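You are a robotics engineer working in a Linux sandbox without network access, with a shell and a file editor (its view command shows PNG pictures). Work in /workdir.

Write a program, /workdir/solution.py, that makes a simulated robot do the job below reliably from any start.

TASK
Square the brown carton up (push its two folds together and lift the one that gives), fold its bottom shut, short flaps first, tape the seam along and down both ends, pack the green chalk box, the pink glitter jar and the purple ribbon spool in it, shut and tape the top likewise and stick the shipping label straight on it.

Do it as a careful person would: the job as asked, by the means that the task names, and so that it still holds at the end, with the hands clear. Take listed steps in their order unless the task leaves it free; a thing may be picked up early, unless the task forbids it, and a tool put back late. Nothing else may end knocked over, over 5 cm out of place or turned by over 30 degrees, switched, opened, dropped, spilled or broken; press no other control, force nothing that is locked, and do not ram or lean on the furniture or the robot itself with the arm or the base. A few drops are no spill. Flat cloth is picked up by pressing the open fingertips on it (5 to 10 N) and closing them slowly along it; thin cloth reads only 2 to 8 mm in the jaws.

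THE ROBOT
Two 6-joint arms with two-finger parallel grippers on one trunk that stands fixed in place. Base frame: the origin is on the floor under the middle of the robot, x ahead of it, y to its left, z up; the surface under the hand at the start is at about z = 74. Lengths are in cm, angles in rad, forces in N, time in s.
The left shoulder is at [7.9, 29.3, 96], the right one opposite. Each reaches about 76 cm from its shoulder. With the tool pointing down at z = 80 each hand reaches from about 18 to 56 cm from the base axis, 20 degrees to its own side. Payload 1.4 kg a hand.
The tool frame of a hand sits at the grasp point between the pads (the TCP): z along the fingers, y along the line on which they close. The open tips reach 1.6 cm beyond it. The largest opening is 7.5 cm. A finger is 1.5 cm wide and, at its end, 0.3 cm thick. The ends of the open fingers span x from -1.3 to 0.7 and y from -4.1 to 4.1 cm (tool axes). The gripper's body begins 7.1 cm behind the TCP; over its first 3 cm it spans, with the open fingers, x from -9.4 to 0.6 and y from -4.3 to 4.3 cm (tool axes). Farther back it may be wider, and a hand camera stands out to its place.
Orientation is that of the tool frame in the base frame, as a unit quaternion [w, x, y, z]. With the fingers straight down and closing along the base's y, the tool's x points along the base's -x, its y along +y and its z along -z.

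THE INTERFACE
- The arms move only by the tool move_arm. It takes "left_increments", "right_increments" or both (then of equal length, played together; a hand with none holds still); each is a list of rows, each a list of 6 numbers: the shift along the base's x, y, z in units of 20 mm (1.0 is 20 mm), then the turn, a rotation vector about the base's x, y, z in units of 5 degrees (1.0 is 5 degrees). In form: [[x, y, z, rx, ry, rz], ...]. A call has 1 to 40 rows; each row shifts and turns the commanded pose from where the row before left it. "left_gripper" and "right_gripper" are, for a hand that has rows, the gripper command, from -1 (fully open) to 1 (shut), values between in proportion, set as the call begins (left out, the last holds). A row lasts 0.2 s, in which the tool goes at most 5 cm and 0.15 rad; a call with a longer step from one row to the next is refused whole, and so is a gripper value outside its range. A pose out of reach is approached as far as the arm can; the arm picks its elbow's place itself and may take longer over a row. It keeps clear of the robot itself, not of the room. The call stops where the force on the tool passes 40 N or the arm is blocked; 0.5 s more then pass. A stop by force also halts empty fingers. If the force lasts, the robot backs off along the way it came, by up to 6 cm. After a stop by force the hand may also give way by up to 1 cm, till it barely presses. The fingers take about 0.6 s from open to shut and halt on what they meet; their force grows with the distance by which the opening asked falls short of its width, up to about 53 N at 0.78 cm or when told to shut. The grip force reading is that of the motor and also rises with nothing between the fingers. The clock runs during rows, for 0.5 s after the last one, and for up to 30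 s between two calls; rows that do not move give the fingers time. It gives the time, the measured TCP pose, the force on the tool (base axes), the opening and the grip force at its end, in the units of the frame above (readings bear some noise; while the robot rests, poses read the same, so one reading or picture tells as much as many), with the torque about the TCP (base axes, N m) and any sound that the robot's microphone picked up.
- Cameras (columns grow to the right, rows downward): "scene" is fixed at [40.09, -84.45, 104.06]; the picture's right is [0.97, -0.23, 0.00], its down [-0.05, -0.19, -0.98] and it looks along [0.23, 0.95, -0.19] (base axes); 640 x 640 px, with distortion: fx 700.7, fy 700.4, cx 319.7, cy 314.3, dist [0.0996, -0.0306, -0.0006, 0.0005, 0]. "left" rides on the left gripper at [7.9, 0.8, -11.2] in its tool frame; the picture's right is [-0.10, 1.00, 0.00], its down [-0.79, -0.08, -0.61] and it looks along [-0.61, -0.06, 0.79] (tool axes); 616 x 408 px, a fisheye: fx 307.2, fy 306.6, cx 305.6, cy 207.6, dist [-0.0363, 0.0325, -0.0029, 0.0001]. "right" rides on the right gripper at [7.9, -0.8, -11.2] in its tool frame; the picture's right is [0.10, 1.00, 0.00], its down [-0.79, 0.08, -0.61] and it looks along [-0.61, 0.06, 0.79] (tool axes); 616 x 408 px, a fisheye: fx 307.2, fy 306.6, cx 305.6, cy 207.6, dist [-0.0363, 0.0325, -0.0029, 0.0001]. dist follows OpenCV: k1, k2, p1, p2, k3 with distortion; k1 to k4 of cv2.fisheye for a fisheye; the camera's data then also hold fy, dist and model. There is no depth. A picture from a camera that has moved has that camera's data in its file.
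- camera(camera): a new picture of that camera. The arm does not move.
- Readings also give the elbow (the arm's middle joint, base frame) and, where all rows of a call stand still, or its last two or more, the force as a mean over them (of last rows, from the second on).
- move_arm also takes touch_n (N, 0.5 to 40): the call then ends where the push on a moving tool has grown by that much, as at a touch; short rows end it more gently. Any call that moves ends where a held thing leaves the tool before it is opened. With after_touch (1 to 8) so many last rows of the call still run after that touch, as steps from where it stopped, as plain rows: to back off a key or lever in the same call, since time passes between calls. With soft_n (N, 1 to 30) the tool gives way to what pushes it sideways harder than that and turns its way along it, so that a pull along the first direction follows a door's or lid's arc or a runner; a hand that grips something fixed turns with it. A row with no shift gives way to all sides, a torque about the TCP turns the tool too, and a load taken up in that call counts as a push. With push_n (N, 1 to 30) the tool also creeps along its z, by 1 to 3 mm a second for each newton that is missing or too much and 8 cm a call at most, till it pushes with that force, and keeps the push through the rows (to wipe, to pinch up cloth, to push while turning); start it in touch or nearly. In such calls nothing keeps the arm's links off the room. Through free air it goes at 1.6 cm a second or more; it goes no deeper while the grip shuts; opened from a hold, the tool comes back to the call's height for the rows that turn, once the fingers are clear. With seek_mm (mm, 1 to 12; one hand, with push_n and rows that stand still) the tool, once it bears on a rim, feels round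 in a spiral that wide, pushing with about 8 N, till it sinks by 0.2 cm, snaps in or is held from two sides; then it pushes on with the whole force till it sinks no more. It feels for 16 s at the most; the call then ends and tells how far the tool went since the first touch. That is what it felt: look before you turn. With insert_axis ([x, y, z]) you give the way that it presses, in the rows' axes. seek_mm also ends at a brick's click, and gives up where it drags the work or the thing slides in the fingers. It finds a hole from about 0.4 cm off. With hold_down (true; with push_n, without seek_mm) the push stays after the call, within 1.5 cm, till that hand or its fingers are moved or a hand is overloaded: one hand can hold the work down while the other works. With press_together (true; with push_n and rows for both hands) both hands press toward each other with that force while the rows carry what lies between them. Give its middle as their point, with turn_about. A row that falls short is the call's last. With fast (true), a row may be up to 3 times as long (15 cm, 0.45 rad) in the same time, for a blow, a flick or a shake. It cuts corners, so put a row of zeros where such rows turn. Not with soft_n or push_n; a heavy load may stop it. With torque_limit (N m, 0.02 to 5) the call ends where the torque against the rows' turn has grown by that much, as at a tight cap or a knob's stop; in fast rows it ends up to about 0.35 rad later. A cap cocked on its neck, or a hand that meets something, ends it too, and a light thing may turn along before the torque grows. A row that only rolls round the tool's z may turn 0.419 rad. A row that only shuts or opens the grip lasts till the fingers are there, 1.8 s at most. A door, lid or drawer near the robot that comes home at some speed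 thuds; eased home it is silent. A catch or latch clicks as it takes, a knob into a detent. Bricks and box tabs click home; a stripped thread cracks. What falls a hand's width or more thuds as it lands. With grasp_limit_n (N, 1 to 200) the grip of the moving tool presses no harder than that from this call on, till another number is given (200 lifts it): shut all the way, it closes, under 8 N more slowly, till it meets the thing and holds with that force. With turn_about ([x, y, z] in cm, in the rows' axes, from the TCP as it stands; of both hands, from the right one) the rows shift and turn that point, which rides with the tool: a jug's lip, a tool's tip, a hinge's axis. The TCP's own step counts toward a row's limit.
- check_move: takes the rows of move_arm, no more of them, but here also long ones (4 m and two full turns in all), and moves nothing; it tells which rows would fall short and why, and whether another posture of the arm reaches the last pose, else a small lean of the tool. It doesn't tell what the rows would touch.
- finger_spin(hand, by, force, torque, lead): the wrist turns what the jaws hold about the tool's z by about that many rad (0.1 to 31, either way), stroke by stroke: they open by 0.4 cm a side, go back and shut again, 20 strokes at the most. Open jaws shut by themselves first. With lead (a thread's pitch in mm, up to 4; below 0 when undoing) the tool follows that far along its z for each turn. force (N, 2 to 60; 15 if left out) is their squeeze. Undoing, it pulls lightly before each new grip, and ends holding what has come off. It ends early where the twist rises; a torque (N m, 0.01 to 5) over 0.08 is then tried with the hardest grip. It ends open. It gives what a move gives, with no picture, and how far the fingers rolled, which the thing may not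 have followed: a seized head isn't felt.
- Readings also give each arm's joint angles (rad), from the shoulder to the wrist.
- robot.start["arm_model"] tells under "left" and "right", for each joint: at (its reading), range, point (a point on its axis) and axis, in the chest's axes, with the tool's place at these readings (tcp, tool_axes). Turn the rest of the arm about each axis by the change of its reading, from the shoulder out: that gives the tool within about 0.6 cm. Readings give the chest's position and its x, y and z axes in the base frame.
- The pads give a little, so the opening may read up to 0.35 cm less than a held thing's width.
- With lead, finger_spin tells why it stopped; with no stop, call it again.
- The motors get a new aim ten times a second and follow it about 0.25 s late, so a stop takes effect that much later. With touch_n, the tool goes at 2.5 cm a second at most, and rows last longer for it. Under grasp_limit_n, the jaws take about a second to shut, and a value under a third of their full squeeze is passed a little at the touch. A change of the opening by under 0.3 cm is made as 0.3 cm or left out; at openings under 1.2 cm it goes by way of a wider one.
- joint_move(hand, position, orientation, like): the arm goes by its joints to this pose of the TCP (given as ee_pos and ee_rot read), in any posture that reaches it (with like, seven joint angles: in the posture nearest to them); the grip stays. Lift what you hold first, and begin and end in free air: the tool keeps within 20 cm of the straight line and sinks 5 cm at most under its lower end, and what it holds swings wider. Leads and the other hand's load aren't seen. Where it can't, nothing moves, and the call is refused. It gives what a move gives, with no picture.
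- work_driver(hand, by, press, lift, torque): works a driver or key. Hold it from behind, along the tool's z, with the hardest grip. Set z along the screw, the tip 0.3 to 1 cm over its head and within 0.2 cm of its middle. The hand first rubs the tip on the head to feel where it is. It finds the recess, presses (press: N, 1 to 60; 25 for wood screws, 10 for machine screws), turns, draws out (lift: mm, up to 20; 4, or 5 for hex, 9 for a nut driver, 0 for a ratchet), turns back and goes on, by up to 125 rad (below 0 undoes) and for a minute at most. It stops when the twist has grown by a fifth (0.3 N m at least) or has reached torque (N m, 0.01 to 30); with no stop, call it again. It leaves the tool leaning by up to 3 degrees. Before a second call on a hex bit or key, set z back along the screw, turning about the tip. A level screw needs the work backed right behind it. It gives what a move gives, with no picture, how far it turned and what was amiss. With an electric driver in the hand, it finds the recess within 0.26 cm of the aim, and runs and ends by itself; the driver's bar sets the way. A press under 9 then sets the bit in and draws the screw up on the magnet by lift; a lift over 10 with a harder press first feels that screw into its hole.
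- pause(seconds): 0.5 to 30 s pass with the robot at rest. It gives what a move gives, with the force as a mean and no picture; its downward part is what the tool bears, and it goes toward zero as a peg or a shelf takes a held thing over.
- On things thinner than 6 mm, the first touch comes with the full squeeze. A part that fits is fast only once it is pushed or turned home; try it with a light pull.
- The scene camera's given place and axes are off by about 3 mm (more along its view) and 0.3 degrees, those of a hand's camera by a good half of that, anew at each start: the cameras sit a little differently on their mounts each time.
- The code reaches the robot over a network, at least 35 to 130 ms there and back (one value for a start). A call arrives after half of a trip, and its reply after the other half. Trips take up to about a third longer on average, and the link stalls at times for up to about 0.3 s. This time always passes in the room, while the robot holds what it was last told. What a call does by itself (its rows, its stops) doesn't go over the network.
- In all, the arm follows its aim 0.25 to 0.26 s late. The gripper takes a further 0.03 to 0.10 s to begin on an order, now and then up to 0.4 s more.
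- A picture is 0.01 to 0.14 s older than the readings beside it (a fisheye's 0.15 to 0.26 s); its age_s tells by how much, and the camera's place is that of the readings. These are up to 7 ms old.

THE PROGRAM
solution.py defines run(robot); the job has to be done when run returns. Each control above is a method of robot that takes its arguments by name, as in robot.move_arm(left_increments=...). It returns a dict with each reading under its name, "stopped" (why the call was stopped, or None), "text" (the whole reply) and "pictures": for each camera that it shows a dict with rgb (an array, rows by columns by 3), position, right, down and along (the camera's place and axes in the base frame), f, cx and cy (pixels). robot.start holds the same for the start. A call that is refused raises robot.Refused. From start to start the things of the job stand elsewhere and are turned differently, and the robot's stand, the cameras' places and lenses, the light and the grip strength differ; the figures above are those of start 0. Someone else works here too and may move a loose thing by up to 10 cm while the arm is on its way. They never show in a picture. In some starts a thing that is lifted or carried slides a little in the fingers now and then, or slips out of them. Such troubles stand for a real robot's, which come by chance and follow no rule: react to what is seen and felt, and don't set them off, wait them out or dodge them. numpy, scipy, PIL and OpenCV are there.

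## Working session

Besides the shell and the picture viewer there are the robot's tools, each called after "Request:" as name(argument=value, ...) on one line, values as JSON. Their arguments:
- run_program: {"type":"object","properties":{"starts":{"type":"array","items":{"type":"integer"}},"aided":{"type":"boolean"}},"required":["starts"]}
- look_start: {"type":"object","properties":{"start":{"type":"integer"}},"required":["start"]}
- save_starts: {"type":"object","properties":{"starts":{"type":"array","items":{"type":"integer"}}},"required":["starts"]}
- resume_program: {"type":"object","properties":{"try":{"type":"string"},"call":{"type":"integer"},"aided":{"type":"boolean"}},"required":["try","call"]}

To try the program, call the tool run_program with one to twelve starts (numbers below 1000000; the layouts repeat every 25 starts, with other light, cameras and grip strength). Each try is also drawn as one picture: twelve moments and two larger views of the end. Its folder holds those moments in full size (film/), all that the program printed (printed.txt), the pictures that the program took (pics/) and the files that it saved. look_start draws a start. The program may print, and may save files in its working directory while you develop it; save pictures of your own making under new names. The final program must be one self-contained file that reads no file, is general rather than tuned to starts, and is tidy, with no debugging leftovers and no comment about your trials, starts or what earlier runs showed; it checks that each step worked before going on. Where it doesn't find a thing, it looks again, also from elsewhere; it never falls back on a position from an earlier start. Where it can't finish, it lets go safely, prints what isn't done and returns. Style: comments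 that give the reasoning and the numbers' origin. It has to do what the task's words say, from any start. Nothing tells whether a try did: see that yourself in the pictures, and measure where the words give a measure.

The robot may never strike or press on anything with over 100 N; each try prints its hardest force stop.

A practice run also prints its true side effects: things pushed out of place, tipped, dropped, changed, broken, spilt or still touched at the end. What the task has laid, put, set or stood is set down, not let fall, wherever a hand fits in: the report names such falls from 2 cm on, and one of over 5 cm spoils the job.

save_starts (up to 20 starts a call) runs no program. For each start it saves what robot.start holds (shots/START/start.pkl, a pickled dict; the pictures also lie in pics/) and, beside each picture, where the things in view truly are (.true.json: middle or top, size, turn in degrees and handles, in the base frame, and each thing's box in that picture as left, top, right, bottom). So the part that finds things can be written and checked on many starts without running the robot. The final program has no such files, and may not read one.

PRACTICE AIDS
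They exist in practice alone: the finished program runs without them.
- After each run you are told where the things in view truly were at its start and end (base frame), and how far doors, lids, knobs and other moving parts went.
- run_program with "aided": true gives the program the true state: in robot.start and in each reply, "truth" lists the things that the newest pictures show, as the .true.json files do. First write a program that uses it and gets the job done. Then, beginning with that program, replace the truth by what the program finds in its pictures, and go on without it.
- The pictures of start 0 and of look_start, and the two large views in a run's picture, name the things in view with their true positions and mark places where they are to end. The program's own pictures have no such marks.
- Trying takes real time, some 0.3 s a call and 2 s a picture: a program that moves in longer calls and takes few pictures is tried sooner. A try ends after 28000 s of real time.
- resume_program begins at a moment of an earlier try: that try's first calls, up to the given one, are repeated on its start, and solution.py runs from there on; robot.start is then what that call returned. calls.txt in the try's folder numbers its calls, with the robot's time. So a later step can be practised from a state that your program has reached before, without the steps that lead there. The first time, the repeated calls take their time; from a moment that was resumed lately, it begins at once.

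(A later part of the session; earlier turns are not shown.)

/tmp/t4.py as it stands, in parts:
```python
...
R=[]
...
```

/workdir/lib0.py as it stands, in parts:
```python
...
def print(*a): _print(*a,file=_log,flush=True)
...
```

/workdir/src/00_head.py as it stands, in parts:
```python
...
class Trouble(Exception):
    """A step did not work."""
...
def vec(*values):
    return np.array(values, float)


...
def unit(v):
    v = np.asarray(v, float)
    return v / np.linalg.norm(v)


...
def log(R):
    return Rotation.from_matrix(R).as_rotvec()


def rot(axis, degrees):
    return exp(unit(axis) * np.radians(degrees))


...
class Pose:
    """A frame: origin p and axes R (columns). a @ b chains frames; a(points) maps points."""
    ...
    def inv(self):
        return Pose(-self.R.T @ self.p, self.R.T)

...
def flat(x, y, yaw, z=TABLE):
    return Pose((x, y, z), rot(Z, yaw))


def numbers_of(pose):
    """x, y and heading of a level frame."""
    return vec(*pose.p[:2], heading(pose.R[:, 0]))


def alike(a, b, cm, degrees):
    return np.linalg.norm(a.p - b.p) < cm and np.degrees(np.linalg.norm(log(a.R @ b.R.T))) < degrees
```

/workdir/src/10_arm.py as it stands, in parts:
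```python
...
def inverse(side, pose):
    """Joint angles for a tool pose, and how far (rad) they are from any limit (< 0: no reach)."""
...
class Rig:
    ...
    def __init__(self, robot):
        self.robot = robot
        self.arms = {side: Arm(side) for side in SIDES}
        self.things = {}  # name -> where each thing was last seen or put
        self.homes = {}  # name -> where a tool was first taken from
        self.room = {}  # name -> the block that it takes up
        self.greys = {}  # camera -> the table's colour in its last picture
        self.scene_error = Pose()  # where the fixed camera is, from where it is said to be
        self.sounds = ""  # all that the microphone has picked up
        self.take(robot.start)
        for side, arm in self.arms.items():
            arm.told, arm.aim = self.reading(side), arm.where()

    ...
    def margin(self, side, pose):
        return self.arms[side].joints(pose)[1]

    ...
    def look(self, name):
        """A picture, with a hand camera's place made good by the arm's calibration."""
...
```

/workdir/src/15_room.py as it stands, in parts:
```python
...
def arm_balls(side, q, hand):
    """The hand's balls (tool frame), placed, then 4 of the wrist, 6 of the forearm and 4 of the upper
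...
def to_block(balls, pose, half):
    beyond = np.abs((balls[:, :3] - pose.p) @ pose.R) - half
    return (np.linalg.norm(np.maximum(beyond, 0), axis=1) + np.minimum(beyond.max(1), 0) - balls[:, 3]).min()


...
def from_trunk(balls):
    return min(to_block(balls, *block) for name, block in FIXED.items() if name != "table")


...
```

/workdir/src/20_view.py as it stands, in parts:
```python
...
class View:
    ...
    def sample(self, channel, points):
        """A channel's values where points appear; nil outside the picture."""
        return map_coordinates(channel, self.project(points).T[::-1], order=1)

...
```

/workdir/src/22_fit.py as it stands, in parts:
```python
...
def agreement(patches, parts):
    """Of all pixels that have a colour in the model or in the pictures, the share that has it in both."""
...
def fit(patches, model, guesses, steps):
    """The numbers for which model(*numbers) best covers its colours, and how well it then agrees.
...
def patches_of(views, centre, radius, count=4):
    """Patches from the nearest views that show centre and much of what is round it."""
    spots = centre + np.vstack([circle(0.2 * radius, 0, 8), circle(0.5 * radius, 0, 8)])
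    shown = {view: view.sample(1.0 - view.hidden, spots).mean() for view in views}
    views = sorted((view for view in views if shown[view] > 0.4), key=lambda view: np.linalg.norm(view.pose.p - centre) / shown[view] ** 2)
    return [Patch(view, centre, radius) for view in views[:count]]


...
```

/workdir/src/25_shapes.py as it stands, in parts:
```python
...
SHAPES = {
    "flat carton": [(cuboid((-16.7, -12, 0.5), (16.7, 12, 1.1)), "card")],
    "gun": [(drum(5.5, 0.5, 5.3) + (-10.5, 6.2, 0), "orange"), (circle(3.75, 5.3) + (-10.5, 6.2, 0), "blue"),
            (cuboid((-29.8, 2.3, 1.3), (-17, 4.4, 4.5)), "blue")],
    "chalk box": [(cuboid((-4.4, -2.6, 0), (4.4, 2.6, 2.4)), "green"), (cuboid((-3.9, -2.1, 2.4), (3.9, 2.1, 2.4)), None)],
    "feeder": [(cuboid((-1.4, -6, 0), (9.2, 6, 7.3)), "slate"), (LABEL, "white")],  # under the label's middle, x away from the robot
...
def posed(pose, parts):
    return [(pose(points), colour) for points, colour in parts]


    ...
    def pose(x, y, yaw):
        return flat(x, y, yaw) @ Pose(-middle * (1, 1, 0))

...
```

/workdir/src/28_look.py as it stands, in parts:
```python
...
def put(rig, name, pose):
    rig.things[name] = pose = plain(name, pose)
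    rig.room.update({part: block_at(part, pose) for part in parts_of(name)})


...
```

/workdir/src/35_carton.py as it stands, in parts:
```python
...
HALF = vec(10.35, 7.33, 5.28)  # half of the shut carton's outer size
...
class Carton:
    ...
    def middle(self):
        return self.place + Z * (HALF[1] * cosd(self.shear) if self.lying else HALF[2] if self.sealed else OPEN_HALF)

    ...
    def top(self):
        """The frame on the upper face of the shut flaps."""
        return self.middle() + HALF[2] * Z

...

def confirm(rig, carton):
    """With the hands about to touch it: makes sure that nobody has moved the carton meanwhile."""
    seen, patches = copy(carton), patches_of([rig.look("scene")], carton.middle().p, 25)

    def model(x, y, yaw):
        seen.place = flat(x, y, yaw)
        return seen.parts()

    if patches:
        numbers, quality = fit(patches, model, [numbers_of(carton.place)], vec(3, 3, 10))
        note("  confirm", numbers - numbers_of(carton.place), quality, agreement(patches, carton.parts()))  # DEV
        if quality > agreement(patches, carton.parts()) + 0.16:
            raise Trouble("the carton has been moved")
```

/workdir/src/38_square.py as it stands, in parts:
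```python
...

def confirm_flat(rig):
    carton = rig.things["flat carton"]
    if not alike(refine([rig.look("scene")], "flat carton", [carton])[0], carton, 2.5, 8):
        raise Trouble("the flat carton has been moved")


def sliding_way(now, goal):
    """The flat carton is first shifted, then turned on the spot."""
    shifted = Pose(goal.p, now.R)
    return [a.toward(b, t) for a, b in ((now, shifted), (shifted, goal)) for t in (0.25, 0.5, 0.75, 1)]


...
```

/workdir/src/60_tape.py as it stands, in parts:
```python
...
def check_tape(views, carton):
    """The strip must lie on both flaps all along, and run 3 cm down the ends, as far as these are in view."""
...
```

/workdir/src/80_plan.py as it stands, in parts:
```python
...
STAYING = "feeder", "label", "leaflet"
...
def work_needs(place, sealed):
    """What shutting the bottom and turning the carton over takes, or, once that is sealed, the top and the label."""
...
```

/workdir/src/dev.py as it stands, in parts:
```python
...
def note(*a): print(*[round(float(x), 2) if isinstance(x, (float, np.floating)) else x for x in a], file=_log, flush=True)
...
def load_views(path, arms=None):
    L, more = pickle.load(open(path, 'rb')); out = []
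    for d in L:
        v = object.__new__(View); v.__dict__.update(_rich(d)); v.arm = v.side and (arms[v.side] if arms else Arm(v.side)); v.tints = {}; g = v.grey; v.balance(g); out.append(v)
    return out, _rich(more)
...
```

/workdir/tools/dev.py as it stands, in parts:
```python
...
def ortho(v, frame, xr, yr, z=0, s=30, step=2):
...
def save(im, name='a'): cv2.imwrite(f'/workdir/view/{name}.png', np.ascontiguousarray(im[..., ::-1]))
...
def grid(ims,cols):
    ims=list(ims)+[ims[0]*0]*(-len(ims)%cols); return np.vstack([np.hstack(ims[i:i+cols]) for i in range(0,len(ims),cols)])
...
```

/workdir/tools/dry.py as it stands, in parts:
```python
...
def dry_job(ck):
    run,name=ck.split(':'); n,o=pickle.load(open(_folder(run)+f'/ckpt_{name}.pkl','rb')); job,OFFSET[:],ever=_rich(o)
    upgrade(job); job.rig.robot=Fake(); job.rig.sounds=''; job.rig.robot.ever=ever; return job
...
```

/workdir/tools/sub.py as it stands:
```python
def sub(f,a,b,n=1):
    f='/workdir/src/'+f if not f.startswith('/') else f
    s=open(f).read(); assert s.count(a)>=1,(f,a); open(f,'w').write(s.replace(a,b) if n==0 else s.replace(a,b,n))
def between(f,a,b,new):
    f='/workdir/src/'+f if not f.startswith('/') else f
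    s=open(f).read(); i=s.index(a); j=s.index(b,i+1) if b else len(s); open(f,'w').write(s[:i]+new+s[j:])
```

View /workdir/view/a.png

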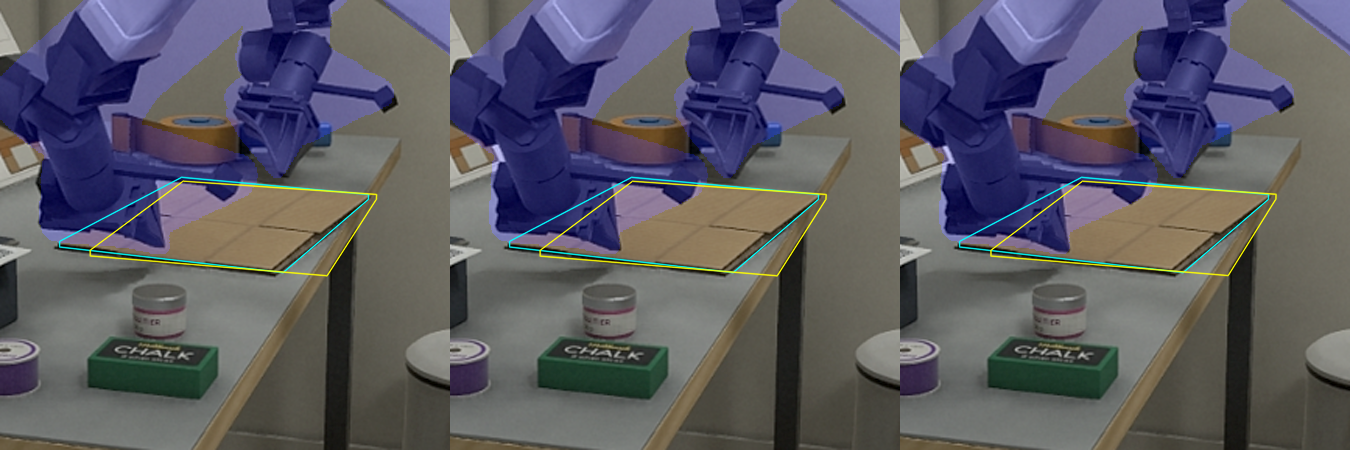

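```bash
cd /workdir && cat > /tmp/e.py <<'EOF'
exec(open('/workdir/tools/sub.py').read())
between('35_carton.py','def confirm(',None,'''def confirm_place(rig, place, middle, parts_at, gain):
    """With the hands about to touch the carton: makes sure that nobody has moved it meanwhile, which would
    show as a gain in agreement at another place. An alarm that a closer look has disproved is not repeated."""
    patches = patches_of([rig.look("scene")], middle, 25)
    if patches and not (rig.doubted and alike(rig.doubted, place, 1.5, 5)):
        numbers, quality = fit(patches, lambda *numbers: parts_at(flat(*numbers)), [numbers_of(place)], vec(3, 3, 10))
        note("  confirm", numbers - numbers_of(place), quality, agreement(patches, parts_at(place)))  # DEV
        if quality > agreement(patches, parts_at(place)) + gain and not alike(flat(*numbers), place, 2, 7):
            rig.doubted = place
            raise Trouble("the carton has been moved")


def confirm(rig, carton):
    parts = posed(carton.place.inv(), carton.parts())
    confirm_place(rig, carton.place, carton.middle().p, lambda place: posed(place, parts), 0.16)
''')
between('38_square.py','def confirm_flat(','def sliding_way','''def confirm_flat(rig):
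    carton = rig.things["flat carton"]
    confirm_place(rig, carton, carton.p, lambda place: posed(place, SHAPES["flat carton"]), 0.08)


''')
sub('10_arm.py','''        self.sounds = ""''','''        self.doubted = None  # the place that the fixed camera last said the carton had left
        self.sounds = ""''')
EOF
python3 /tmp/e.py; sed -n 65,73p src/dev.py; cat src/60_tape.py
```

```text
def upgrade(job):
    if not hasattr(job.rig,'homes'): job.rig.homes={'gun':job.gun_home}
    for a in job.rig.arms.values(): a.sure=getattr(a,'sure',True)
    put(job.rig,'feeder',job.rig.things['feeder'])
    if job.carton: job.carton.labelled=getattr(job.carton,'labelled',False)
def restore(robot):
    n, o = pickle.loads(base64.b64decode(CKPT)); job, OFFSET[:], ever = _rich(o)
    upgrade(job); job.rig.sounds = ''; job.rig.robot = Counted(robot, n); job.rig.robot.ever = {**ever, **job.rig.robot.ever}
    return job


# ---------------------------------------------------------------- the tape gun
# Frame: origin on the table under the pressure roller as the gun lies on its side plate,
# x from the handle to the head, y toward the blade and the roll.

ROLLER, MIDPLANE, HANDLE = 1.2, 2.9, 2.2  # the roller's radius, the middle plane's height, the handle's width
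GUN_WEIGHT, GUN_MIDDLE = 3.5, vec(-12, 5, MIDPLANE)
GUN_BALLS = np.array([(0, 0, z, 1.4) for z in (-1.6, 0, 1.6)] + [(-3, 1.5, z, 1.8) for z in (-1.2, 1.2)]
                     + [(-10.5 + 2.8 * cosd(t), 6.2 + 2.8 * sind(t), 0, 2.9) for t in range(0, 360, 45)]
                     + [(x, 3.35, 0, 1.9) for x in np.arange(-28.5, -14, 2.5)]) + (0, 0, MIDPLANE, 0)


def on_handle(x, lean, camera_to_head=False):
    return Pose((x, 3.35, MIDPLANE - 0.4), axes(vec(sind(lean), 0, -cosd(lean)), y=-Y if camera_to_head else Y))


# Only the working grip lets the wrist lead the gun along the seam, but it takes a gun only near by and
# turned to the left. The others reach ever farther, and hold it ever farther from its weight.
WORK_GRIP = on_handle(-19, 10, True)
CARRY_GRIPS = [on_handle(*at) for at in ((-21.5, 10), (-21.5, 25), (-22, 40), (-24, 48))]


def carry_grip(rig, *places):
    """The first grip in which the gun is easily reached at all these places, or else the best."""
    return max(CARRY_GRIPS, key=lambda grip: min(0.15, *(rig.margin("right", place @ grip) for place in places)))


def burden(rig, grip):
    """Tells the right arm that it bears the gun in this grip."""
    arm = rig.arms["right"]
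    arm.holds, arm.held = ("gun", grip), placed(grip.inv(), GUN_BALLS)
    arm.weight, arm.weight_at, arm.push_at = GUN_WEIGHT, grip.inv()(GUN_MIDDLE), grip.inv()(MIDPLANE * Z)


def take_gun(rig, choose):
    find(rig, "gun", "right")
    grip = close_in(rig, "right", "gun", choose, 6.0, hover=7)
    rig.homes.setdefault("gun", rig.things["gun"])
    rig.grip("right", 0, grasp_limit_n=200)
    st(rig, 'gun', 'right')  # DEV
    if not -0.4 < rig.gap("right") - HANDLE < 0.7:
        raise Trouble("missed the gun's handle")
    burden(rig, grip)
    del rig.room["gun"]
    rise(rig, "right", 5, speed=1.0)
    showgun(rig, grip)  # DEV


def lay_gun(rig, place):
    grip = rig.arms["right"].holds[1]
    travel(rig, "right", eased(rig, "right", place @ grip + 4 * Z), speed=2.2)
    rig.settle("right")
    showgun(rig, grip)  # DEV
    rig.go("right", eased(rig, "right", place @ grip), speed=0.6)
    rig.arms["right"].empty()
    rig.go("right", rig.aim("right"))  # the arm no longer bears its weight
    rig.grip("right", 6.0)
    put(rig, "gun", place)
    showerr(rig, "gun", place)  # DEV
    rise(rig, "right", 7)
    showerr(rig, "gun", place)  # DEV


def move_gun(rig, place):
    for _ in range(3):
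        if alike(rig.things["gun"], place, 2.5, 8):
            return
        take_gun(rig, lambda gun: carry_grip(rig, gun, place))
        lay_gun(rig, place)
        find(rig, "gun", "right")
    raise Trouble("the gun does not come to lie where it should")


def measure_grip(rig):
    """How the gun truly sits in the working grip, from the rims of its roll and core in the hand's camera."""
    def grip(dx, dy, dz, pitch):
        return WORK_GRIP.turned(rot(Y, pitch), WORK_GRIP.p) + (dx, dy, dz)

    def misses(numbers):
        return ((view.project((tool @ grip(*numbers).inv())(points)) - pixels) * normals).sum(1)

    view, tool, ring, numbers = rig.look("right"), rig.where("right"), circle(1, 0, 90), np.zeros(4)
    warmth = view.chroma[..., 0] - view.chroma[..., 1]
    for reach in (35, 15, 7, 4):
        gun, found = tool @ grip(*numbers).inv(), []
        # Glare may bleach the roll, so its blue core leads.
        for radius, channel in [(3.75, -warmth)] + [(5.5, warmth)] * (reach < 10):
            rim = radius * ring + (-10.5, 6.2, 5.3)
            pixels, normals, sharp = view.edges(channel, gun(rim), ring @ gun.R.T, np.cross(Z, ring) @ gun.R.T, reach, 0.1)
            found.append((rim[sharp], pixels[sharp], normals[sharp]))
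        points, pixels, normals = map(np.concatenate, zip(*found))
        if len(points) < 15:
            raise Trouble("the gun is not in the hand as it should be")
        numbers = least_squares(lambda numbers: np.r_[misses(numbers), reach * numbers * (0, 1, 1, 0.03)], numbers, loss="soft_l1").x
    note("  grip", numbers, len(points), np.median(np.abs(misses(numbers))))  # DEV
    numbers[1:] -= (numbers[1], 0, 1.2)  # what a gun that sits true reads, by the dark seam round its core
    burden(rig, grip(*numbers))
    if not alike(grip(*numbers), WORK_GRIP, 1.6, 7):
        raise Trouble("the gun has slid in the fingers")
    return grip(*numbers)


def gun_tool(x, z, lean, grip=WORK_GRIP):
    """The tool, in the carton's top frame, with the roller at (x, z) and the handle leaning lean
    degrees the way it goes."""
    along, toward_blade = vec(-sind(lean), 0, -cosd(lean)), vec(-cosd(lean), 0, sind(lean))
    return Pose((x, 0, z), np.column_stack([along, toward_blade, np.cross(along, toward_blade)])) @ Pose(-MIDPLANE * Z) @ grip


AT_WALL = HALF[0] + ROLLER
TAIL = -4.1  # where the strip ends on each end wall: short of the other seam's strip
BRACE = tip_at(vec(6, -5.6, 0), aslant(-60, 68), EDGE)  # beside the gun's way, on the far flap


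def tape_seam(rig, carton):
    """Rolls one strip up the right end, along the seam and down the left end, where the blade cuts
    it. The left hand holds the flaps down, then the carton against the roller's push. Once the tape
    sticks the strip is finished come what may, as breaking off would tear it."""
    top, arm = carton.top(), rig.arms["right"]

    def roll(x, z, lean, ahead, down, rest=0):
        held = vec(0, 0, rig.arms["left"].push[2]) - 0.6 * ahead * top.R[:, 0]
        rig.play({"right": rig.line("right", top @ gun_tool(x, z, lean, grip), speed=0.5, spin=0.05), "left": [rig.aim("left")]},
                 pushes={"right": top.R @ vec(ahead, 0, -down), "left": held}, rest=rest)
        at = top.inv()(rig.where("right")(arm.push_at))
        note(f'#{rig.robot.n}', f1((x, z, lean, ahead, down)), 'at', f1(at), 'box', f1((top.inv() @ true_box(rig)).p[:2]), rig.reply.get('heard', ''), flapstr(rig.robot.truth)[10:24])  # DEV
        return at

    def lay(x, z, lean, ahead, down, rest=0):
        """The tape sticks only under some 3 N, and then it is heard to rip off the roll; else press harder."""
        rig.sounds = ""
        for harder in (1, 1.2, 1.4):
            at = roll(x, z, lean, harder * ahead, harder * down, rest)
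            if "snap" in rig.sounds:
                raise Trouble("the tape has torn")
            if "rip" in rig.sounds:
                break
            rest = 2
        return at

    travel(rig, "right", top @ gun_tool(-15, TAIL, -10), speed=2.2, rest=2)
    grip = measure_grip(rig)
    hold_shut(rig, carton)
    roll(-AT_WALL - 0.9, TAIL, -10, 0, 0)
    rig.settle("right", point=arm.push_at)
    showgun(rig, grip)  # DEV
    roll(-AT_WALL, TAIL, -10, 0, 0)
    lay(-AT_WALL, TAIL, -10, 5, 0, rest=2)
    if "rip" not in rig.sounds:
        raise Trouble("the tape does not catch on the end wall")
    x, _, z = lay(-AT_WALL, -1.4, -10, 5, 0)
    # Over the edge the roller springs forward, 1.2 cm for each newton; it goes on from where it has got to.
    for z in np.arange(max(z + 0.4, -0.8), 3, 0.4):
        if x > -9.0:  # the long flaps begin 0.7 cm short of the wall
            break
        x = roll(-AT_WALL + max(0, z - 0.4), z, -10, 2.8, 0)[0]
    arm.aim, arm.push = top @ gun_tool(x, ROLLER, -10, grip), -5 * Z
    lay(x + 0.4, ROLLER, -10, 0.3, 5.5, rest=2)  # the tape tears if it is drawn over 4 cm without sticking
    lay(max(-4, x + 2), ROLLER, -10, 0.3, 5.5)
    carton.flaps[:] = 90
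    rig.play({"left": [rig.aim("left")] * 2}, pushes={"left": NO_PUSH})
    rig.go("left", rig.aim("left") + (3 * Z + 2 * top.R[:, 0]), speed=1)
    rig.go("left", top @ BRACE + 3 * Z, top @ BRACE + 1.5 * Z, gap=0)
    rig.go("left", top @ BRACE, speed=0.5)
    rig.play({"left": [top @ BRACE] * 3}, pushes={"left": -9.5 * Z})
    lay(2, ROLLER, 20, 0.3, 5.5)
    z = lay(8.5, ROLLER, 55, 0.3, 5.5)[2]
    for x in np.arange(9.2, 14.5, 0.5):
        if z < 0:
            break
        z = roll(x, ROLLER, 55, 0.3, 4.5)[2]
    roll(AT_WALL, -1.5, 55, -3, 0.5)
    roll(AT_WALL, -1.6, 55, -5, 0)
    lay(AT_WALL, TAIL, 55, -5, 0)
    # Raising the handle by some 20 degrees brings the blade onto the tape.
    for lean in (27, 18, 10):
        roll(AT_WALL, TAIL, lean, -3.5, 0)
        if "snap" in rig.sounds:
            break
    roll(AT_WALL, TAIL, lean, 0, 0)
    roll(AT_WALL + 3, TAIL, 27, 0, 0)
    rig.go("right", top @ gun_tool(AT_WALL + 4, 3, 27, grip), speed=1)
    rig.play({"left": [rig.aim("left")] * 2}, pushes={"left": NO_PUSH})
    rig.shift("left", 5 * Z)
    rig.room["carton"] = carton.block()


def shows(views, face, spots, beside):
    """The share of the spots on a face of the carton (a frame, z outward) that look unlike the bare card
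    beside each in any view, as glare may hide that in one. None if most of them are out of sight."""
    points = face(np.stack([spots, *beside]))
    seen, unlike = np.zeros((2, len(spots)), bool)
    for view in views:
        if unit(view.pose.p - face.p) @ face.R[:, 2] > 0.45:  # seen more aslant, the tape's sheen hides its colour
            clear, *looks = (view.sample(channel, points.reshape(-1, 3)).reshape(points.shape[:2])
                             for channel in (1.0 - view.hidden, np.log(view.light), *view.chroma.transpose(2, 0, 1)))
            looks, clear = np.stack(looks, 2), clear.min(0) > 0.9
            seen |= clear
            # Tape and label differ from card by 0.3 and more in these logarithms, card from card by under 0.1.
            unlike |= clear & (np.linalg.norm(looks[0] - looks[1:], axis=2).min(0) > 0.15)
    return unlike[seen].mean() if seen.mean() > 0.6 else None


def check_tape(views, carton):
    """The strip must lie on both flaps all along, and run 3 cm down the ends, as far as these are in view."""
    top = carton.top()
    faces = [(top, np.arange(-9, 9.1, 1))] + [(top @ Pose(g * HALF[0] * X, rot(Y, 90 * g)), g * np.arange(1, 3.1, 0.4)) for g in (1, -1)]
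    for face, xs in faces:
        spots = np.array([(x, y, 0) for x in xs for y in (-0.8, 0.8)])
        share = shows(views, face, spots, [spots * (1, 0, 0) + y * Y for y in (-5, 5)])
        note("  tape", share)  # DEV
        if share is not None and share < 0.6:
            raise Trouble("the tape does not cover the seam and both ends")
```

```bash
cd /workdir && grep -v "catch up\|hover\|err \|ERR" runs/104_start113/log.txt | sed -n '/===== 5/,$p' | sed 's/z (.*wall//' | cut -c1-150 | head -50; cat runs/104_start113/printed.txt | head -3
```

```text
===== 5 tape its bottom
  sees gun [ 53.4 -66.1  11.2] 0.71 2
#236 gun r tip 34.0 -66.4 75.1 lag -0.0 0.0 0.2 (0 0 0) F (0 0 2) g 2.19
    gun centre off -0.8 -0.3 -0.0 yaw 9.0 tilt 1
  grip [ 0.3  0.3  0.4 -5.2] 89 0.56
  confirm [ 0.  -0.1 -0.1] 0.97 0.97
#245 down 28 l tip 42.5 -8.2 92.1 lag 0.0 -0.4 0.4 (-1 0 0) F (1 -2 16) g 3.98
  #245  box 46.6 -12.4 86.1 yaw 134  88.7 B 90,90,90,90 T 0,-,0,-
#246 -12.4 -4.1 -10.0 0.0 0.0 at -12.2 0.3 -5.0 box -0.1 0.3  B 90,90,90,90 
    gun centre off -0.7 -0.2 0.7 yaw 122.0 tilt 92
#250 -11.5 -4.1 -10.0 0.0 0.0 at -11.7 -0.1 -3.9 box -0.1 0.3  B 90,90,90,90 
#251 -11.5 -4.1 -10.0 5.0 0.0 at -12.0 0.1 -4.0 box -0.1 0.3 rip B 90,90,90,90 
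#252 -11.5 -1.4 -10.0 5.0 0.0 at -12.0 0.1 -1.5 box -0.1 0.3 rip B 90,90,90,90 
#253 -11.5 -0.8 -10.0 2.8 0.0 at -11.6 0.1 -0.9 box -0.1 0.3  B 90,90,90,90 
#254 -11.5 -0.4 -10.0 2.8 0.0 at -11.4 0.1 -0.3 box -0.1 0.3  B 90,90,90,90 
#255 -11.5 0.0 -10.0 2.8 0.0 at -10.7 0.1 0.3 box -0.1 0.3  B 90,90,90,90 
#256 -11.5 0.4 -10.0 2.8 0.0 at -9.2 0.6 0.6 box -0.1 0.2  B 90,90,90,90 
#257 -11.1 0.8 -10.0 2.8 0.0 at -6.8 0.9 0.8 box -0.1 0.2  B 90,90,90,90 
#258 -6.4 1.2 -10.0 0.3 5.5 at -5.7 0.9 0.9 box -0.1 0.2 rip B 90,90,90,90 
#259 -4.0 1.2 -10.0 0.3 5.5 at -4.1 0.5 0.9 box -0.1 0.3 rip B 90,90,90,90 
#265 2.0 1.2 20.0 0.3 5.5 at 2.1 0.6 1.1 box -0.1 0.3 rip, rip, rip, rip B 90,90,90,90 
#266 8.5 1.2 55.0 0.3 5.5 at 8.3 0.4 1.1 box -0.1 0.3 rip, rip, rip, rip B 90,90,90,90 
#267 9.2 1.2 55.0 0.3 4.5 at 9.1 0.4 1.1 box -0.1 0.3  B 90,90,90,90 
#268 9.7 1.2 55.0 0.3 4.5 at 10.7 0.3 0.0 box -0.1 0.3  B 90,90,90,90 
#269 10.2 1.2 55.0 0.3 4.5 at 11.2 0.8 -1.3 box -0.1 0.3  B 90,90,90,90 
#270 11.5 -1.5 55.0 -3.0 0.5 at 10.9 0.6 -1.5 box -0.1 0.3  B 90,90,90,90 
#271 11.5 -1.6 55.0 -5.0 0.0 at 10.9 0.6 -1.5 box -0.1 0.2 rip B 90,90,90,90 
#272 11.5 -4.1 55.0 -5.0 0.0 at 10.9 0.4 -3.5 box -0.1 0.3 rip B 90,90,90,90 
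#273 11.5 -4.1 27.0 -3.5 0.0 at 11.1 0.1 -3.7 box -0.5 0.0 snap B 90,90,90,90 
#274 11.5 -4.1 27.0 0.0 0.0 at 11.9 -0.1 -3.8 box -0.5 0.0  B 90,90,90,90 
#275 14.5 -4.1 27.0 0.0 0.0 at 14.5 0.4 -4.0 box -0.5 0.0  B 90,90,90,90 
    gun centre off -0.5 -0.4 0.3 yaw 11.0 tilt 1
  tape 1.0
  tape None
  tape 0.5
TROUBLE the tape does not cover the seam and both ends ['check_tape:raise Trouble("the tape does not cover t']
  sees gun [ 53.4 -66.8  10.8] 0.72 2
#314 gun r tip 34.2 -67.2 75.3 lag 0.2 -0.1 0.4 (0 0 0) F (-2 2 3) g 2.19
    gun centre off -0.8 -0.3 -0.3 yaw 10.0 tilt 0
  grip [0.4 0.3 0.9 2.5] 91 0.38
  confirm [-0.  -0.2  0.2] 0.96 0.96
#322 down 28 l tip 42.1 -7.6 92.0 lag -0.8 0.5 0.3 (0 2 0) F (-1 0 17) g 4.0
  #322  box 47.0 -12.4 86.1 yaw 136  88.7 B 90,90,90,90 T 0,-,0,1
#323 -12.4 -4.1 -10.0 0.0 0.0 at -12.3 0.3 -5.1 box -0.1 0.2  B 90,90,90,90 
    gun centre off -0.7 -0.3 0.7 yaw 113.0 tilt 94
#327 -11.5 -4.1 -10.0 0.0 0.0 at -11.6 0.0 -4.3 box -0.1 0.2  B 90,90,90,90 
#328 -11.5 -4.1 -10.0 5.0 0.0 at -11.9 0.0 -4.1 box -0.1 0.2 rip B 90,90,90,90 
#329 -11.5 -1.4 -10.0 5.0 0.0 at -11.9 -0.1 -1.7 box -0.1 0.2 rip B 90,90,90,90 
#330 -11.5 -0.8 -10.0 2.8 0.0 at -11.6 -0.1 -1.1 box -0.1 0.2  B 90,90,90,90 
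#331 -11.5 -0.4 -10.0 2.8 0.0 at -11.6 0.0 -0.8 box -0.1 0.2  B 90,90,90,90 
Could not tape its bottom: the tape does not cover the seam and both ends
Could not tape its bottom: the tape does not cover the seam and both ends
Could not tape its bottom: the tape does not cover the seam and both ends
```

```bash
cd /workdir && rm -f view/a.png; grep "  tape " runs/104_start113/log.txt | tr '\n' ' '; cat > /tmp/a.py <<'EOF'
exec(open('/workdir/tools/dry.py').read())
V,M=load_views('/workdir/runs/104_start113/tape0.pkl'); c=M['carton']; top=c.top()
face=top @ Pose(-HALF[0] * X, rot(Y, -90)); ims=[]
for g in (1,-1):
  face=top @ Pose(g*HALF[0] * X, rot(Y, 90*g))
  for v in V:
    k=unit(v.pose.p - face.p) @ face.R[:, 2]; print(g,v.arm and v.arm.side,round(k,2))
    if k>0.2:
        im=ortho(v,face,(-8,8),(-8,8),s=25); ims.append(im)
ims.append(cv2.resize(V[0].rgb,(400,400))); 
save(grid(ims,4))
EOF
python3 /tmp/a.py
```

```text
  tape 1.0   tape None   tape 0.5   tape 1.0   tape None   tape 0.0   tape 1.0   tape None   tape 0.0   tape 1.0   tape None   tape 0.0 1 left 0.32
1 right -0.38
1 None -0.66
-1 left -0.73
-1 right -0.22
-1 None 0.49
```

View /workdir/view/a.png

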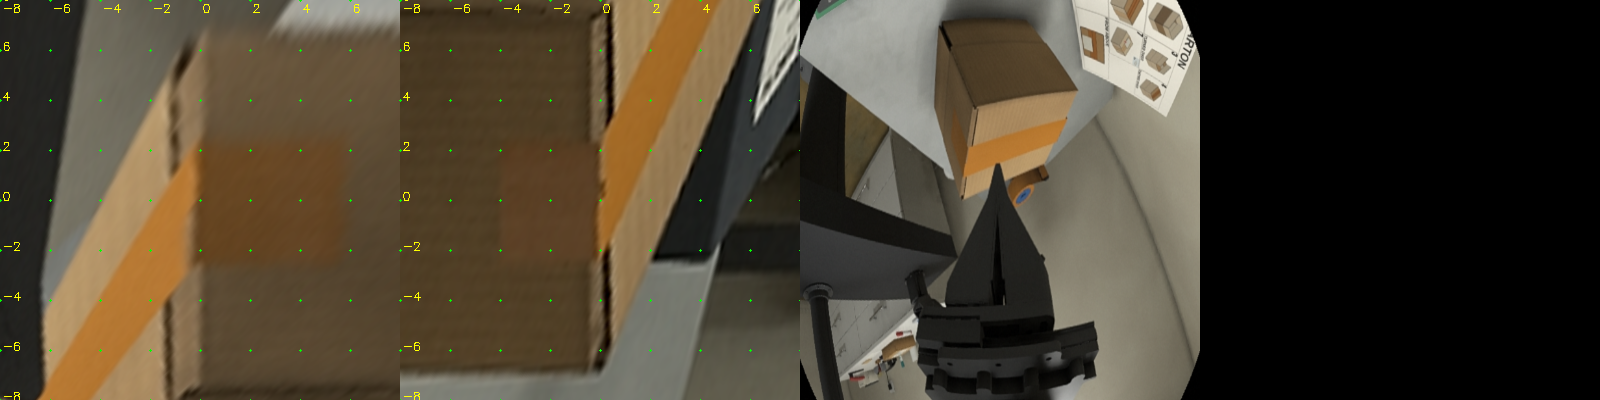

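```bash
cd /workdir && cat > /tmp/a.py <<'EOF'
exec(open('/workdir/tools/dry.py').read())
T=[];B=[]
def diffs(view,face,spots):
    points=face(np.stack([spots,spots*(1,0,0)-5*Y,spots*(1,0,0)+5*Y]))
    clear,*looks=(view.sample(ch,points.reshape(-1,3)).reshape(points.shape[:2]) for ch in (1.0-view.hidden,np.log(view.light),*view.chroma.transpose(2,0,1)))
    looks,clear=np.stack(looks,2),clear.min(0)>0.9
    if clear.mean()<0.6: return None
    d=(looks[0]-(looks[1]+looks[2])/2)[clear]
    return np.median(np.linalg.norm(looks[0]-looks[1:],axis=2).min(0)[clear]), np.median(d,0)
for f in sorted(glob.glob('/workdir/runs/104*/tape?.pkl')+glob.glob('/workdir/runs/09[358]*/tape?.pkl')):
    V,M=load_views(f); c=M['carton']; top=c.top()
    for g in (1,-1):
        face=top @ Pose(g*HALF[0] * X, rot(Y, 90*g))
        for v in V:
            k=unit(v.pose.p - face.p) @ face.R[:, 2]
            if k>0.3:
                a=diffs(v,face,np.array([(g*x,y,0) for x in np.arange(1,3.1,0.4) for y in (-0.8,0.8)]))
                b=diffs(v,face,np.array([(g*x,y,0) for x in np.arange(7,9.1,0.4) for y in (-0.8,0.8)]))
                if a: T.append((a[0],k,*a[1],f[14:],g))
                if b and 'tape0' in f: B.append((b[0],k,*b[1],f[14:],g))
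print(len(T),len(B))
for t in sorted(T)[:12]: print('T',' '.join('%.2f'%x for x in t[:5]),*t[5:])
for t in sorted(B)[-6:]: print('B',' '.join('%.2f'%x for x in t[:5]),*t[5:])
print('min R/G',sorted(round(t[3],2) for t in T)[:10],'bare max',sorted(round(t[3],2) for t in B)[-5:])
EOF
python3 /tmp/a.py
```

```text
69 41
T 0.11 0.49 0.04 0.10 -0.02 104_start113/tape0.pkl -1
T 0.13 0.35 0.05 0.11 -0.02 098_start106/tape1.pkl -1
T 0.14 0.31 0.07 0.11 -0.03 104_start136/tape1.pkl -1
T 0.18 0.34 -0.08 0.11 -0.12 104_start132/tape1.pkl 1
T 0.19 0.31 0.19 0.05 0.09 104_start106/tape0.pkl -1
T 0.21 0.33 -0.03 0.13 -0.15 098_start101/tape1.pkl 1
T 0.21 0.37 0.01 0.13 -0.13 095_start121/tape1.pkl 1
T 0.22 0.32 -0.01 0.17 -0.21 095_start118/tape1.pkl 1
T 0.22 0.35 0.03 0.14 -0.16 093_start117/tape1.pkl 1
T 0.23 0.35 0.02 0.14 -0.18 095_start115/tape1.pkl 1
T 0.25 0.40 0.01 0.14 -0.17 098_start119/tape1.pkl 1
T 0.25 0.42 -0.12 0.15 -0.18 098_start107/tape1.pkl 1
B 0.14 0.31 0.03 -0.00 0.00 098_start106/tape0.pkl 1
B 0.14 0.30 -0.03 -0.00 0.00 095_start101/tape0.pkl 1
B 0.15 0.85 0.03 -0.00 0.01 095_start121/tape0.pkl 1
B 0.15 0.36 0.02 0.00 0.01 104_start106/tape0.pkl 1
B 0.16 0.39 0.01 -0.01 0.00 104_start109/tape0.pkl 1
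B 0.36 0.51 0.21 -0.13 0.39 098_start102/tape0.pkl 1
min R/G [np.float32(0.05), np.float32(0.1), np.float32(0.11), np.float32(0.11), np.float32(0.11), np.float32(0.13), np.float32(0.13), np.float32(0.14), np.float32(0.14), np.float32(0.14)] bare max [np.float32(-0.0), np.float32(-0.0), np.float32(0.0), np.float32(0.01), np.float32(0.05)]
```

```bash
cd /workdir && cat > /tmp/e.py <<'EOF'
exec(open('/workdir/tools/sub.py').read())
sub('60_tape.py','''            # Tape and label differ from card by 0.3 and more in these logarithms, card from card by under 0.1.
            unlike |= clear & (np.linalg.norm(looks[0] - looks[1:], axis=2).min(0) > 0.15)''','''            # Sheen may make the tape as light and as blue as card, but it stays redder (by 0.1 in log R/G).
            # So weighted, tape and label differ from card by 0.25 and more, card from card by under 0.15.
            unlike |= clear & (np.linalg.norm((looks[0] - looks[1:]) * (1, 2.5, 1), axis=2).min(0) > 0.16)''')
sub('dev.py',"    put(job.rig,'feeder',job.rig.things['feeder'])","    put(job.rig,'feeder',job.rig.things['feeder']); put(job.rig,'leaflet',job.rig.things['leaflet']); job.rig.doubted=None")
EOF
python3 /tmp/e.py; cat > /tmp/a.py <<'EOF'
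exec(open('/workdir/tools/dry.py').read())
L=[]
def note(*a): L.append(a[1])
for f in sorted(glob.glob('/workdir/runs/104*/tape?.pkl')+glob.glob('/workdir/runs/09[358]*/tape?.pkl')):
    V,M=load_views(f)
    try: check_tape(V,M['carton'])
    except Trouble: print('fail',f)
print(sorted(round(x,2) for x in L if x is not None)[:12], len(L))
EOF
python3 /tmp/a.py; grep -v "catch up\|hover\|err \|ERR\|behind" runs/104_start149/log.txt | sed -n '/===== 8/,$p' | sed 's/z (.*wall//' | cut -c1-190 | head -40; cat runs/104_start149/printed.txt | cut -c1-150
```

```text
[np.float64(0.76), np.float64(0.92), np.float64(0.95), np.float64(0.97), np.float64(1.0), np.float64(1.0), np.float64(1.0), np.float64(1.0), np.float64(1.0), np.float64(1.0), np.float64(1.0), np.float64(1.0)] 183
===== 8 fold its top
  confirm [0.1 0.1 0.4] 0.89 0.89
  confirm [0.1 0.  1.1] 0.96 0.96
#506 astride l tip 38.0 -13.3 91.2 lag 0.1 0.2 0.2 (0 0 1) F (1 -1 1) g 6.14
#506 astride r tip 53.0 -28.1 89.8 lag -0.3 -0.1 0.2 (0 0 0) F (0 0 2) g 5.95
  confirm [-0.   0.   0.2] 0.93 0.93
#531 shut l tip 44.7 -9.9 89.7 lag -0.6 0.3 0.3 (0 0 1) F (-1 2 2) g 0.25
  STOP 533 row 20 (row 20: the arm would meet the robot's body; short by 0.4 cm and 0.07 rad)
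TROUBLE row 20 (row 20: the arm would meet the robot's body; short by 0.4 cm and 0.07 rad) ['crease_long:rig.play(through(first, 76, 20), rest=12']
  STOP 536 row 1 (row 1: the arm would meet the robot's body; short by 1.1 cm and 0.017 rad)
  confirm [-0.   0.   0.4] 0.93 0.93
#553 shut l tip 35.7 -20.0 89.3 lag -0.1 0.3 -0.2 (1 0 0) F (-2 3 0) g 0.25
  #555  box 45.8 -20.6 79.2 yaw 132  88.4 B -,-,-,- T 88,89,26,75
CKPT 9 563 1152.6
===== 9 tape its top
  sees gun [ 55.5 -50.7  36.1] 0.74 2
#576 gun r tip 38.5 -59.2 74.7 lag 0.3 0.1 -0.2 (0 0 1) F (-2 1 3) g 2.2
    gun centre off -0.7 0.4 0.2 yaw 37.0 tilt 0
  grip [0.5 0.1 0.2 2.6] 92 0.54
  confirm [-0.   0.1  0.4] 0.97 0.97
#585 down 30 l tip 41.7 -16.3 85.5 lag -0.5 -0.3 0.6 (-1 0 0) F (0 -4 15) g 3.91
  #585  box 46.2 -20.3 79.2 yaw 130  88.4 B -,-,-,90 T 89,90,39,87
#586 -12.4 -4.1 -10.0 0.0 0.0 at -12.1 0.5 -4.8 box 0.0 -0.1  B -,-,-,90 T 8
    gun centre off -0.6 -0.1 0.9 yaw 105.0 tilt 94
#590 -11.5 -4.1 -10.0 0.0 0.0 at -11.6 0.0 -4.3 box 0.0 -0.1  B -,-,-,90 T 9
#591 -11.5 -4.1 -10.0 5.0 0.0 at -11.4 0.0 -4.3 box 0.0 -0.1  B -,-,-,90 T 9
#592 -11.5 -4.1 -10.0 6.0 0.0 at -11.5 -0.0 -4.3 box 0.0 -0.1  B -,-,-,90 T 9
#593 -11.5 -4.1 -10.0 7.0 0.0 at -11.5 0.0 -4.4 box 0.0 -0.1  B -,-,-,90 T 9
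TROUBLE the tape does not catch on the end wall ['tape_seam:raise Trouble("the tape does not catch o']
    gun centre off -0.5 0.3 0.5 yaw 37.0 tilt 1
  sees gun [ 55.6 -50.8  35.2] 0.73 2
#632 gun r tip 38.3 -59.3 74.9 lag 0.1 -0.0 0.0 (0 0 0) F (0 1 4) g 2.2
    gun centre off -0.6 0.3 -0.0 yaw 36.0 tilt 0
  grip [-0.1  0.1  0.5  0.2] 85 0.52
  confirm [-0.   0.   0.2] 0.97 0.97
#640 down 30 l tip 42.9 -14.6 85.2 lag -0.1 0.4 0.4 (0 -1 0) F (2 -2 16) g 3.97
  #640  box 46.8 -19.7 79.2 yaw 125  88.4 B -,-,-,- T 90,90,33,90
#641 -12.4 -4.1 -10.0 0.0 0.0 at -12.3 0.4 -4.7 box -0.0 -0.3  B -,-,-,- T 90
    gun centre off -0.6 -0.0 1.0 yaw 98.0 tilt 94
#645 -11.5 -4.1 -10.0 0.0 0.0 at -11.5 -0.1 -4.2 box -0.0 -0.3  B -,-,-,- T 90
Could not fold its bottom: an arm would meet the robot
Could not fold its top: row 20 (row 20: the arm would meet the robot's body; short by 0.4 cm and 0.07 rad)
Could not tape its top: the tape does not catch on the end wall
Could not tape its top: the tape does not catch on the end wall
Could not tape its top: the tape does not catch on the end wall
Could not tape its top: the tape does not catch on the end wall
Not done: tape its top, stick the label on
```

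```bash
cd /workdir && grep -H "place to fold" runs/104_start*/log.txt runs/098_start*/log.txt runs/095_start*/log.txt runs/093_start*/log.txt | sed 's/runs\///; s/\/log.txt:  place to fold and tape//' | paste - - | awk '{print}' | sort -t']' -k3 -n | head -14 | cut -c1-130; cat > /tmp/a.py <<'EOF'
exec(open('/workdir/tools/dry.py').read())
job=dry_job('104_start149:9'); rig=job.rig; c=job.carton
print([numbers_of(w) for w in job.works], numbers_of(c.place), numbers_of(rig.things['leaflet']),numbers_of(rig.things['feeder']))
for name,place in (('actual',flat(45.5,-20.6,135)),('works',job.works[1])):
    tools,solids=work_needs(place,True)
    print(name)
    for k,(s,p,h) in enumerate(tools):
        B=arm_balls(s,inverse(s,p)[0],h)[:-4]
        print('  ',k,s,'m %.2f trunk %.1f'%(rig.margin(s,p),from_trunk(B)),' '.join('%s %.1f'%(n,to_block(B,*rig.room[n])) for n in STAYING))
EOF
python3 /tmp/a.py
```

```text
095_start124 [ 46.5 -16.  137. ] 1.03	095_start124 [ 46.  -20.5 137. ] -0.52
104_start149 [ 46.5 -16.  137. ] 1.03	104_start149 [ 46.  -20.5 137. ] -0.5
095_start118 [ 46.5 -13.  137. ] 1.04	095_start118 [ 49.  -14.5 140. ] 0.09
093_start118 [ 46.5 -13.  137. ] 1.04	093_start118 [ 49.  -14.5 140. ] 0.11
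095_start115 [ 46.5 -13.  137. ] 1.12	095_start115 [ 48.  -20.5 137. ] 0.16
093_start115 [ 46.5 -13.  137. ] 1.12	093_start115 [ 47.  -20.5 134. ] 0.18
093_start115 [ 46.5 -13.  137. ] 1.12	093_start115 [ 47.  -20.5 134. ] 0.18
095_start114 [ 46.5 -13.  137. ] 1.12	095_start114 [ 48.  -20.5 134. ] 0.44
093_start114 [ 46.5 -13.  137. ] 1.12	093_start114 [ 48.  -20.5 134. ] 0.46
098_start119 [ 46.5 -11.5 137. ] 1.16	098_start119 [ 49. -19. 134.] 0.96
104_start108 [ 46.5 -13.  137. ] 1.2	104_start108 [ 49. -19. 137.] 0.96
098_start105 [ 46.5 -14.5 137. ] 1.07	098_start105 [ 51.  -17.5 137. ] 0.98
098_start108 [ 46.5 -13.  137. ] 1.2	098_start108 [ 49. -19. 134.] 0.99
098_start108 [ 46.5 -13.  137. ] 1.2	098_start108 [ 49. -19. 134.] 0.99
[array([ 46.5, -16. , 137. ]), array([ 46. , -20.5, 137. ])] [ 46.1 -20.4 131.8] [ 67.3 -27.4  -9.4] [49.8 10.7 -7.9]
actual
   0 left m 0.94 trunk 7.3 feeder 24.2 label 24.9 leaflet 35.0
   1 left m 0.23 trunk 7.8 feeder 10.3 label 10.6 leaflet 28.5
   2 left m 0.85 trunk 12.1 feeder 12.4 label 11.1 leaflet 27.6
   3 left m 0.32 trunk 0.9 feeder 12.8 label 11.6 leaflet 29.0
   4 left m 0.45 trunk 12.3 feeder -0.2 label 2.6 leaflet 22.7
   5 left m 0.90 trunk 12.5 feeder 18.4 label 19.8 leaflet 27.9
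   6 left m 0.85 trunk 12.8 feeder 22.1 label 23.1 leaflet 31.4
   7 left m 0.68 trunk 12.9 feeder 20.8 label 21.1 leaflet 33.3
   8 left m 0.78 trunk 12.6 feeder 15.0 label 15.0 leaflet 25.3
   9 right m 0.81 trunk 14.7 feeder 30.1 label 32.8 leaflet 19.0
   10 right m 0.84 trunk 14.2 feeder 23.9 label 26.6 leaflet 17.0
   11 right m 0.36 trunk 13.6 feeder 32.1 label 35.7 leaflet 5.4
   12 right m 0.39 trunk 14.5 feeder 30.1 label 33.3 leaflet 10.2
   13 right m 0.16 trunk 1.5 feeder 16.9 label 18.3 leaflet 30.2
   14 right m 0.47 trunk 6.6 feeder 17.4 label 18.5 leaflet 35.0
   15 left m 0.56 trunk 2.8 feeder 13.9 label 14.7 leaflet 28.7
   16 left m 0.56 trunk -0.2 feeder 14.5 label 14.0 leaflet 32.6
   17 right m 0.22 trunk 14.2 feeder 27.7 label 30.2 leaflet 20.4
   18 right m 0.37 trunk 14.8 feeder 24.1 label 26.5 leaflet 25.5
works
   0 left m 0.96 trunk 7.4 feeder 24.3 label 25.2 leaflet 34.6
   1 left m 0.23 trunk 7.9 feeder 10.4 label 10.9 leaflet 28.5
   2 left m 0.86 trunk 12.1 feeder 12.5 label 11.5 leaflet 27.5
   3 left m 0.35 trunk 1.1 feeder 13.1 label 11.9 leaflet 28.8
   4 left m 0.47 trunk 12.3 feeder -0.4 label 2.5 leaflet 23.0
   5 left m 0.88 trunk 12.5 feeder 18.4 label 20.1 leaflet 27.7
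   6 left m 0.83 trunk 12.7 feeder 22.0 label 23.4 leaflet 31.1
   7 left m 0.71 trunk 13.2 feeder 20.9 label 21.2 leaflet 33.0
   8 left m 0.21 trunk 12.6 feeder 15.2 label 15.2 leaflet 25.0
   9 right m 0.78 trunk 14.6 feeder 29.7 label 32.5 leaflet 18.4
   10 right m 0.81 trunk 14.1 feeder 23.6 label 26.3 leaflet 16.5
   11 right m 0.35 trunk 13.5 feeder 31.6 label 35.3 leaflet 4.5
   12 right m 0.37 trunk 14.3 feeder 29.6 label 32.9 leaflet 9.4
   13 right m 0.13 trunk 0.5 feeder 16.9 label 18.5 leaflet 30.0
   14 right m 0.45 trunk 6.4 feeder 17.5 label 18.7 leaflet 34.9
   15 left m 0.57 trunk 3.1 feeder 14.0 label 14.9 leaflet 28.3
   16 left m 0.58 trunk -0.1 feeder 14.8 label 14.3 leaflet 32.2
   17 right m 0.18 trunk 14.2 feeder 27.5 label 30.0 leaflet 19.5
   18 right m 0.33 trunk 14.6 feeder 24.0 label 26.4 leaflet 24.7
```

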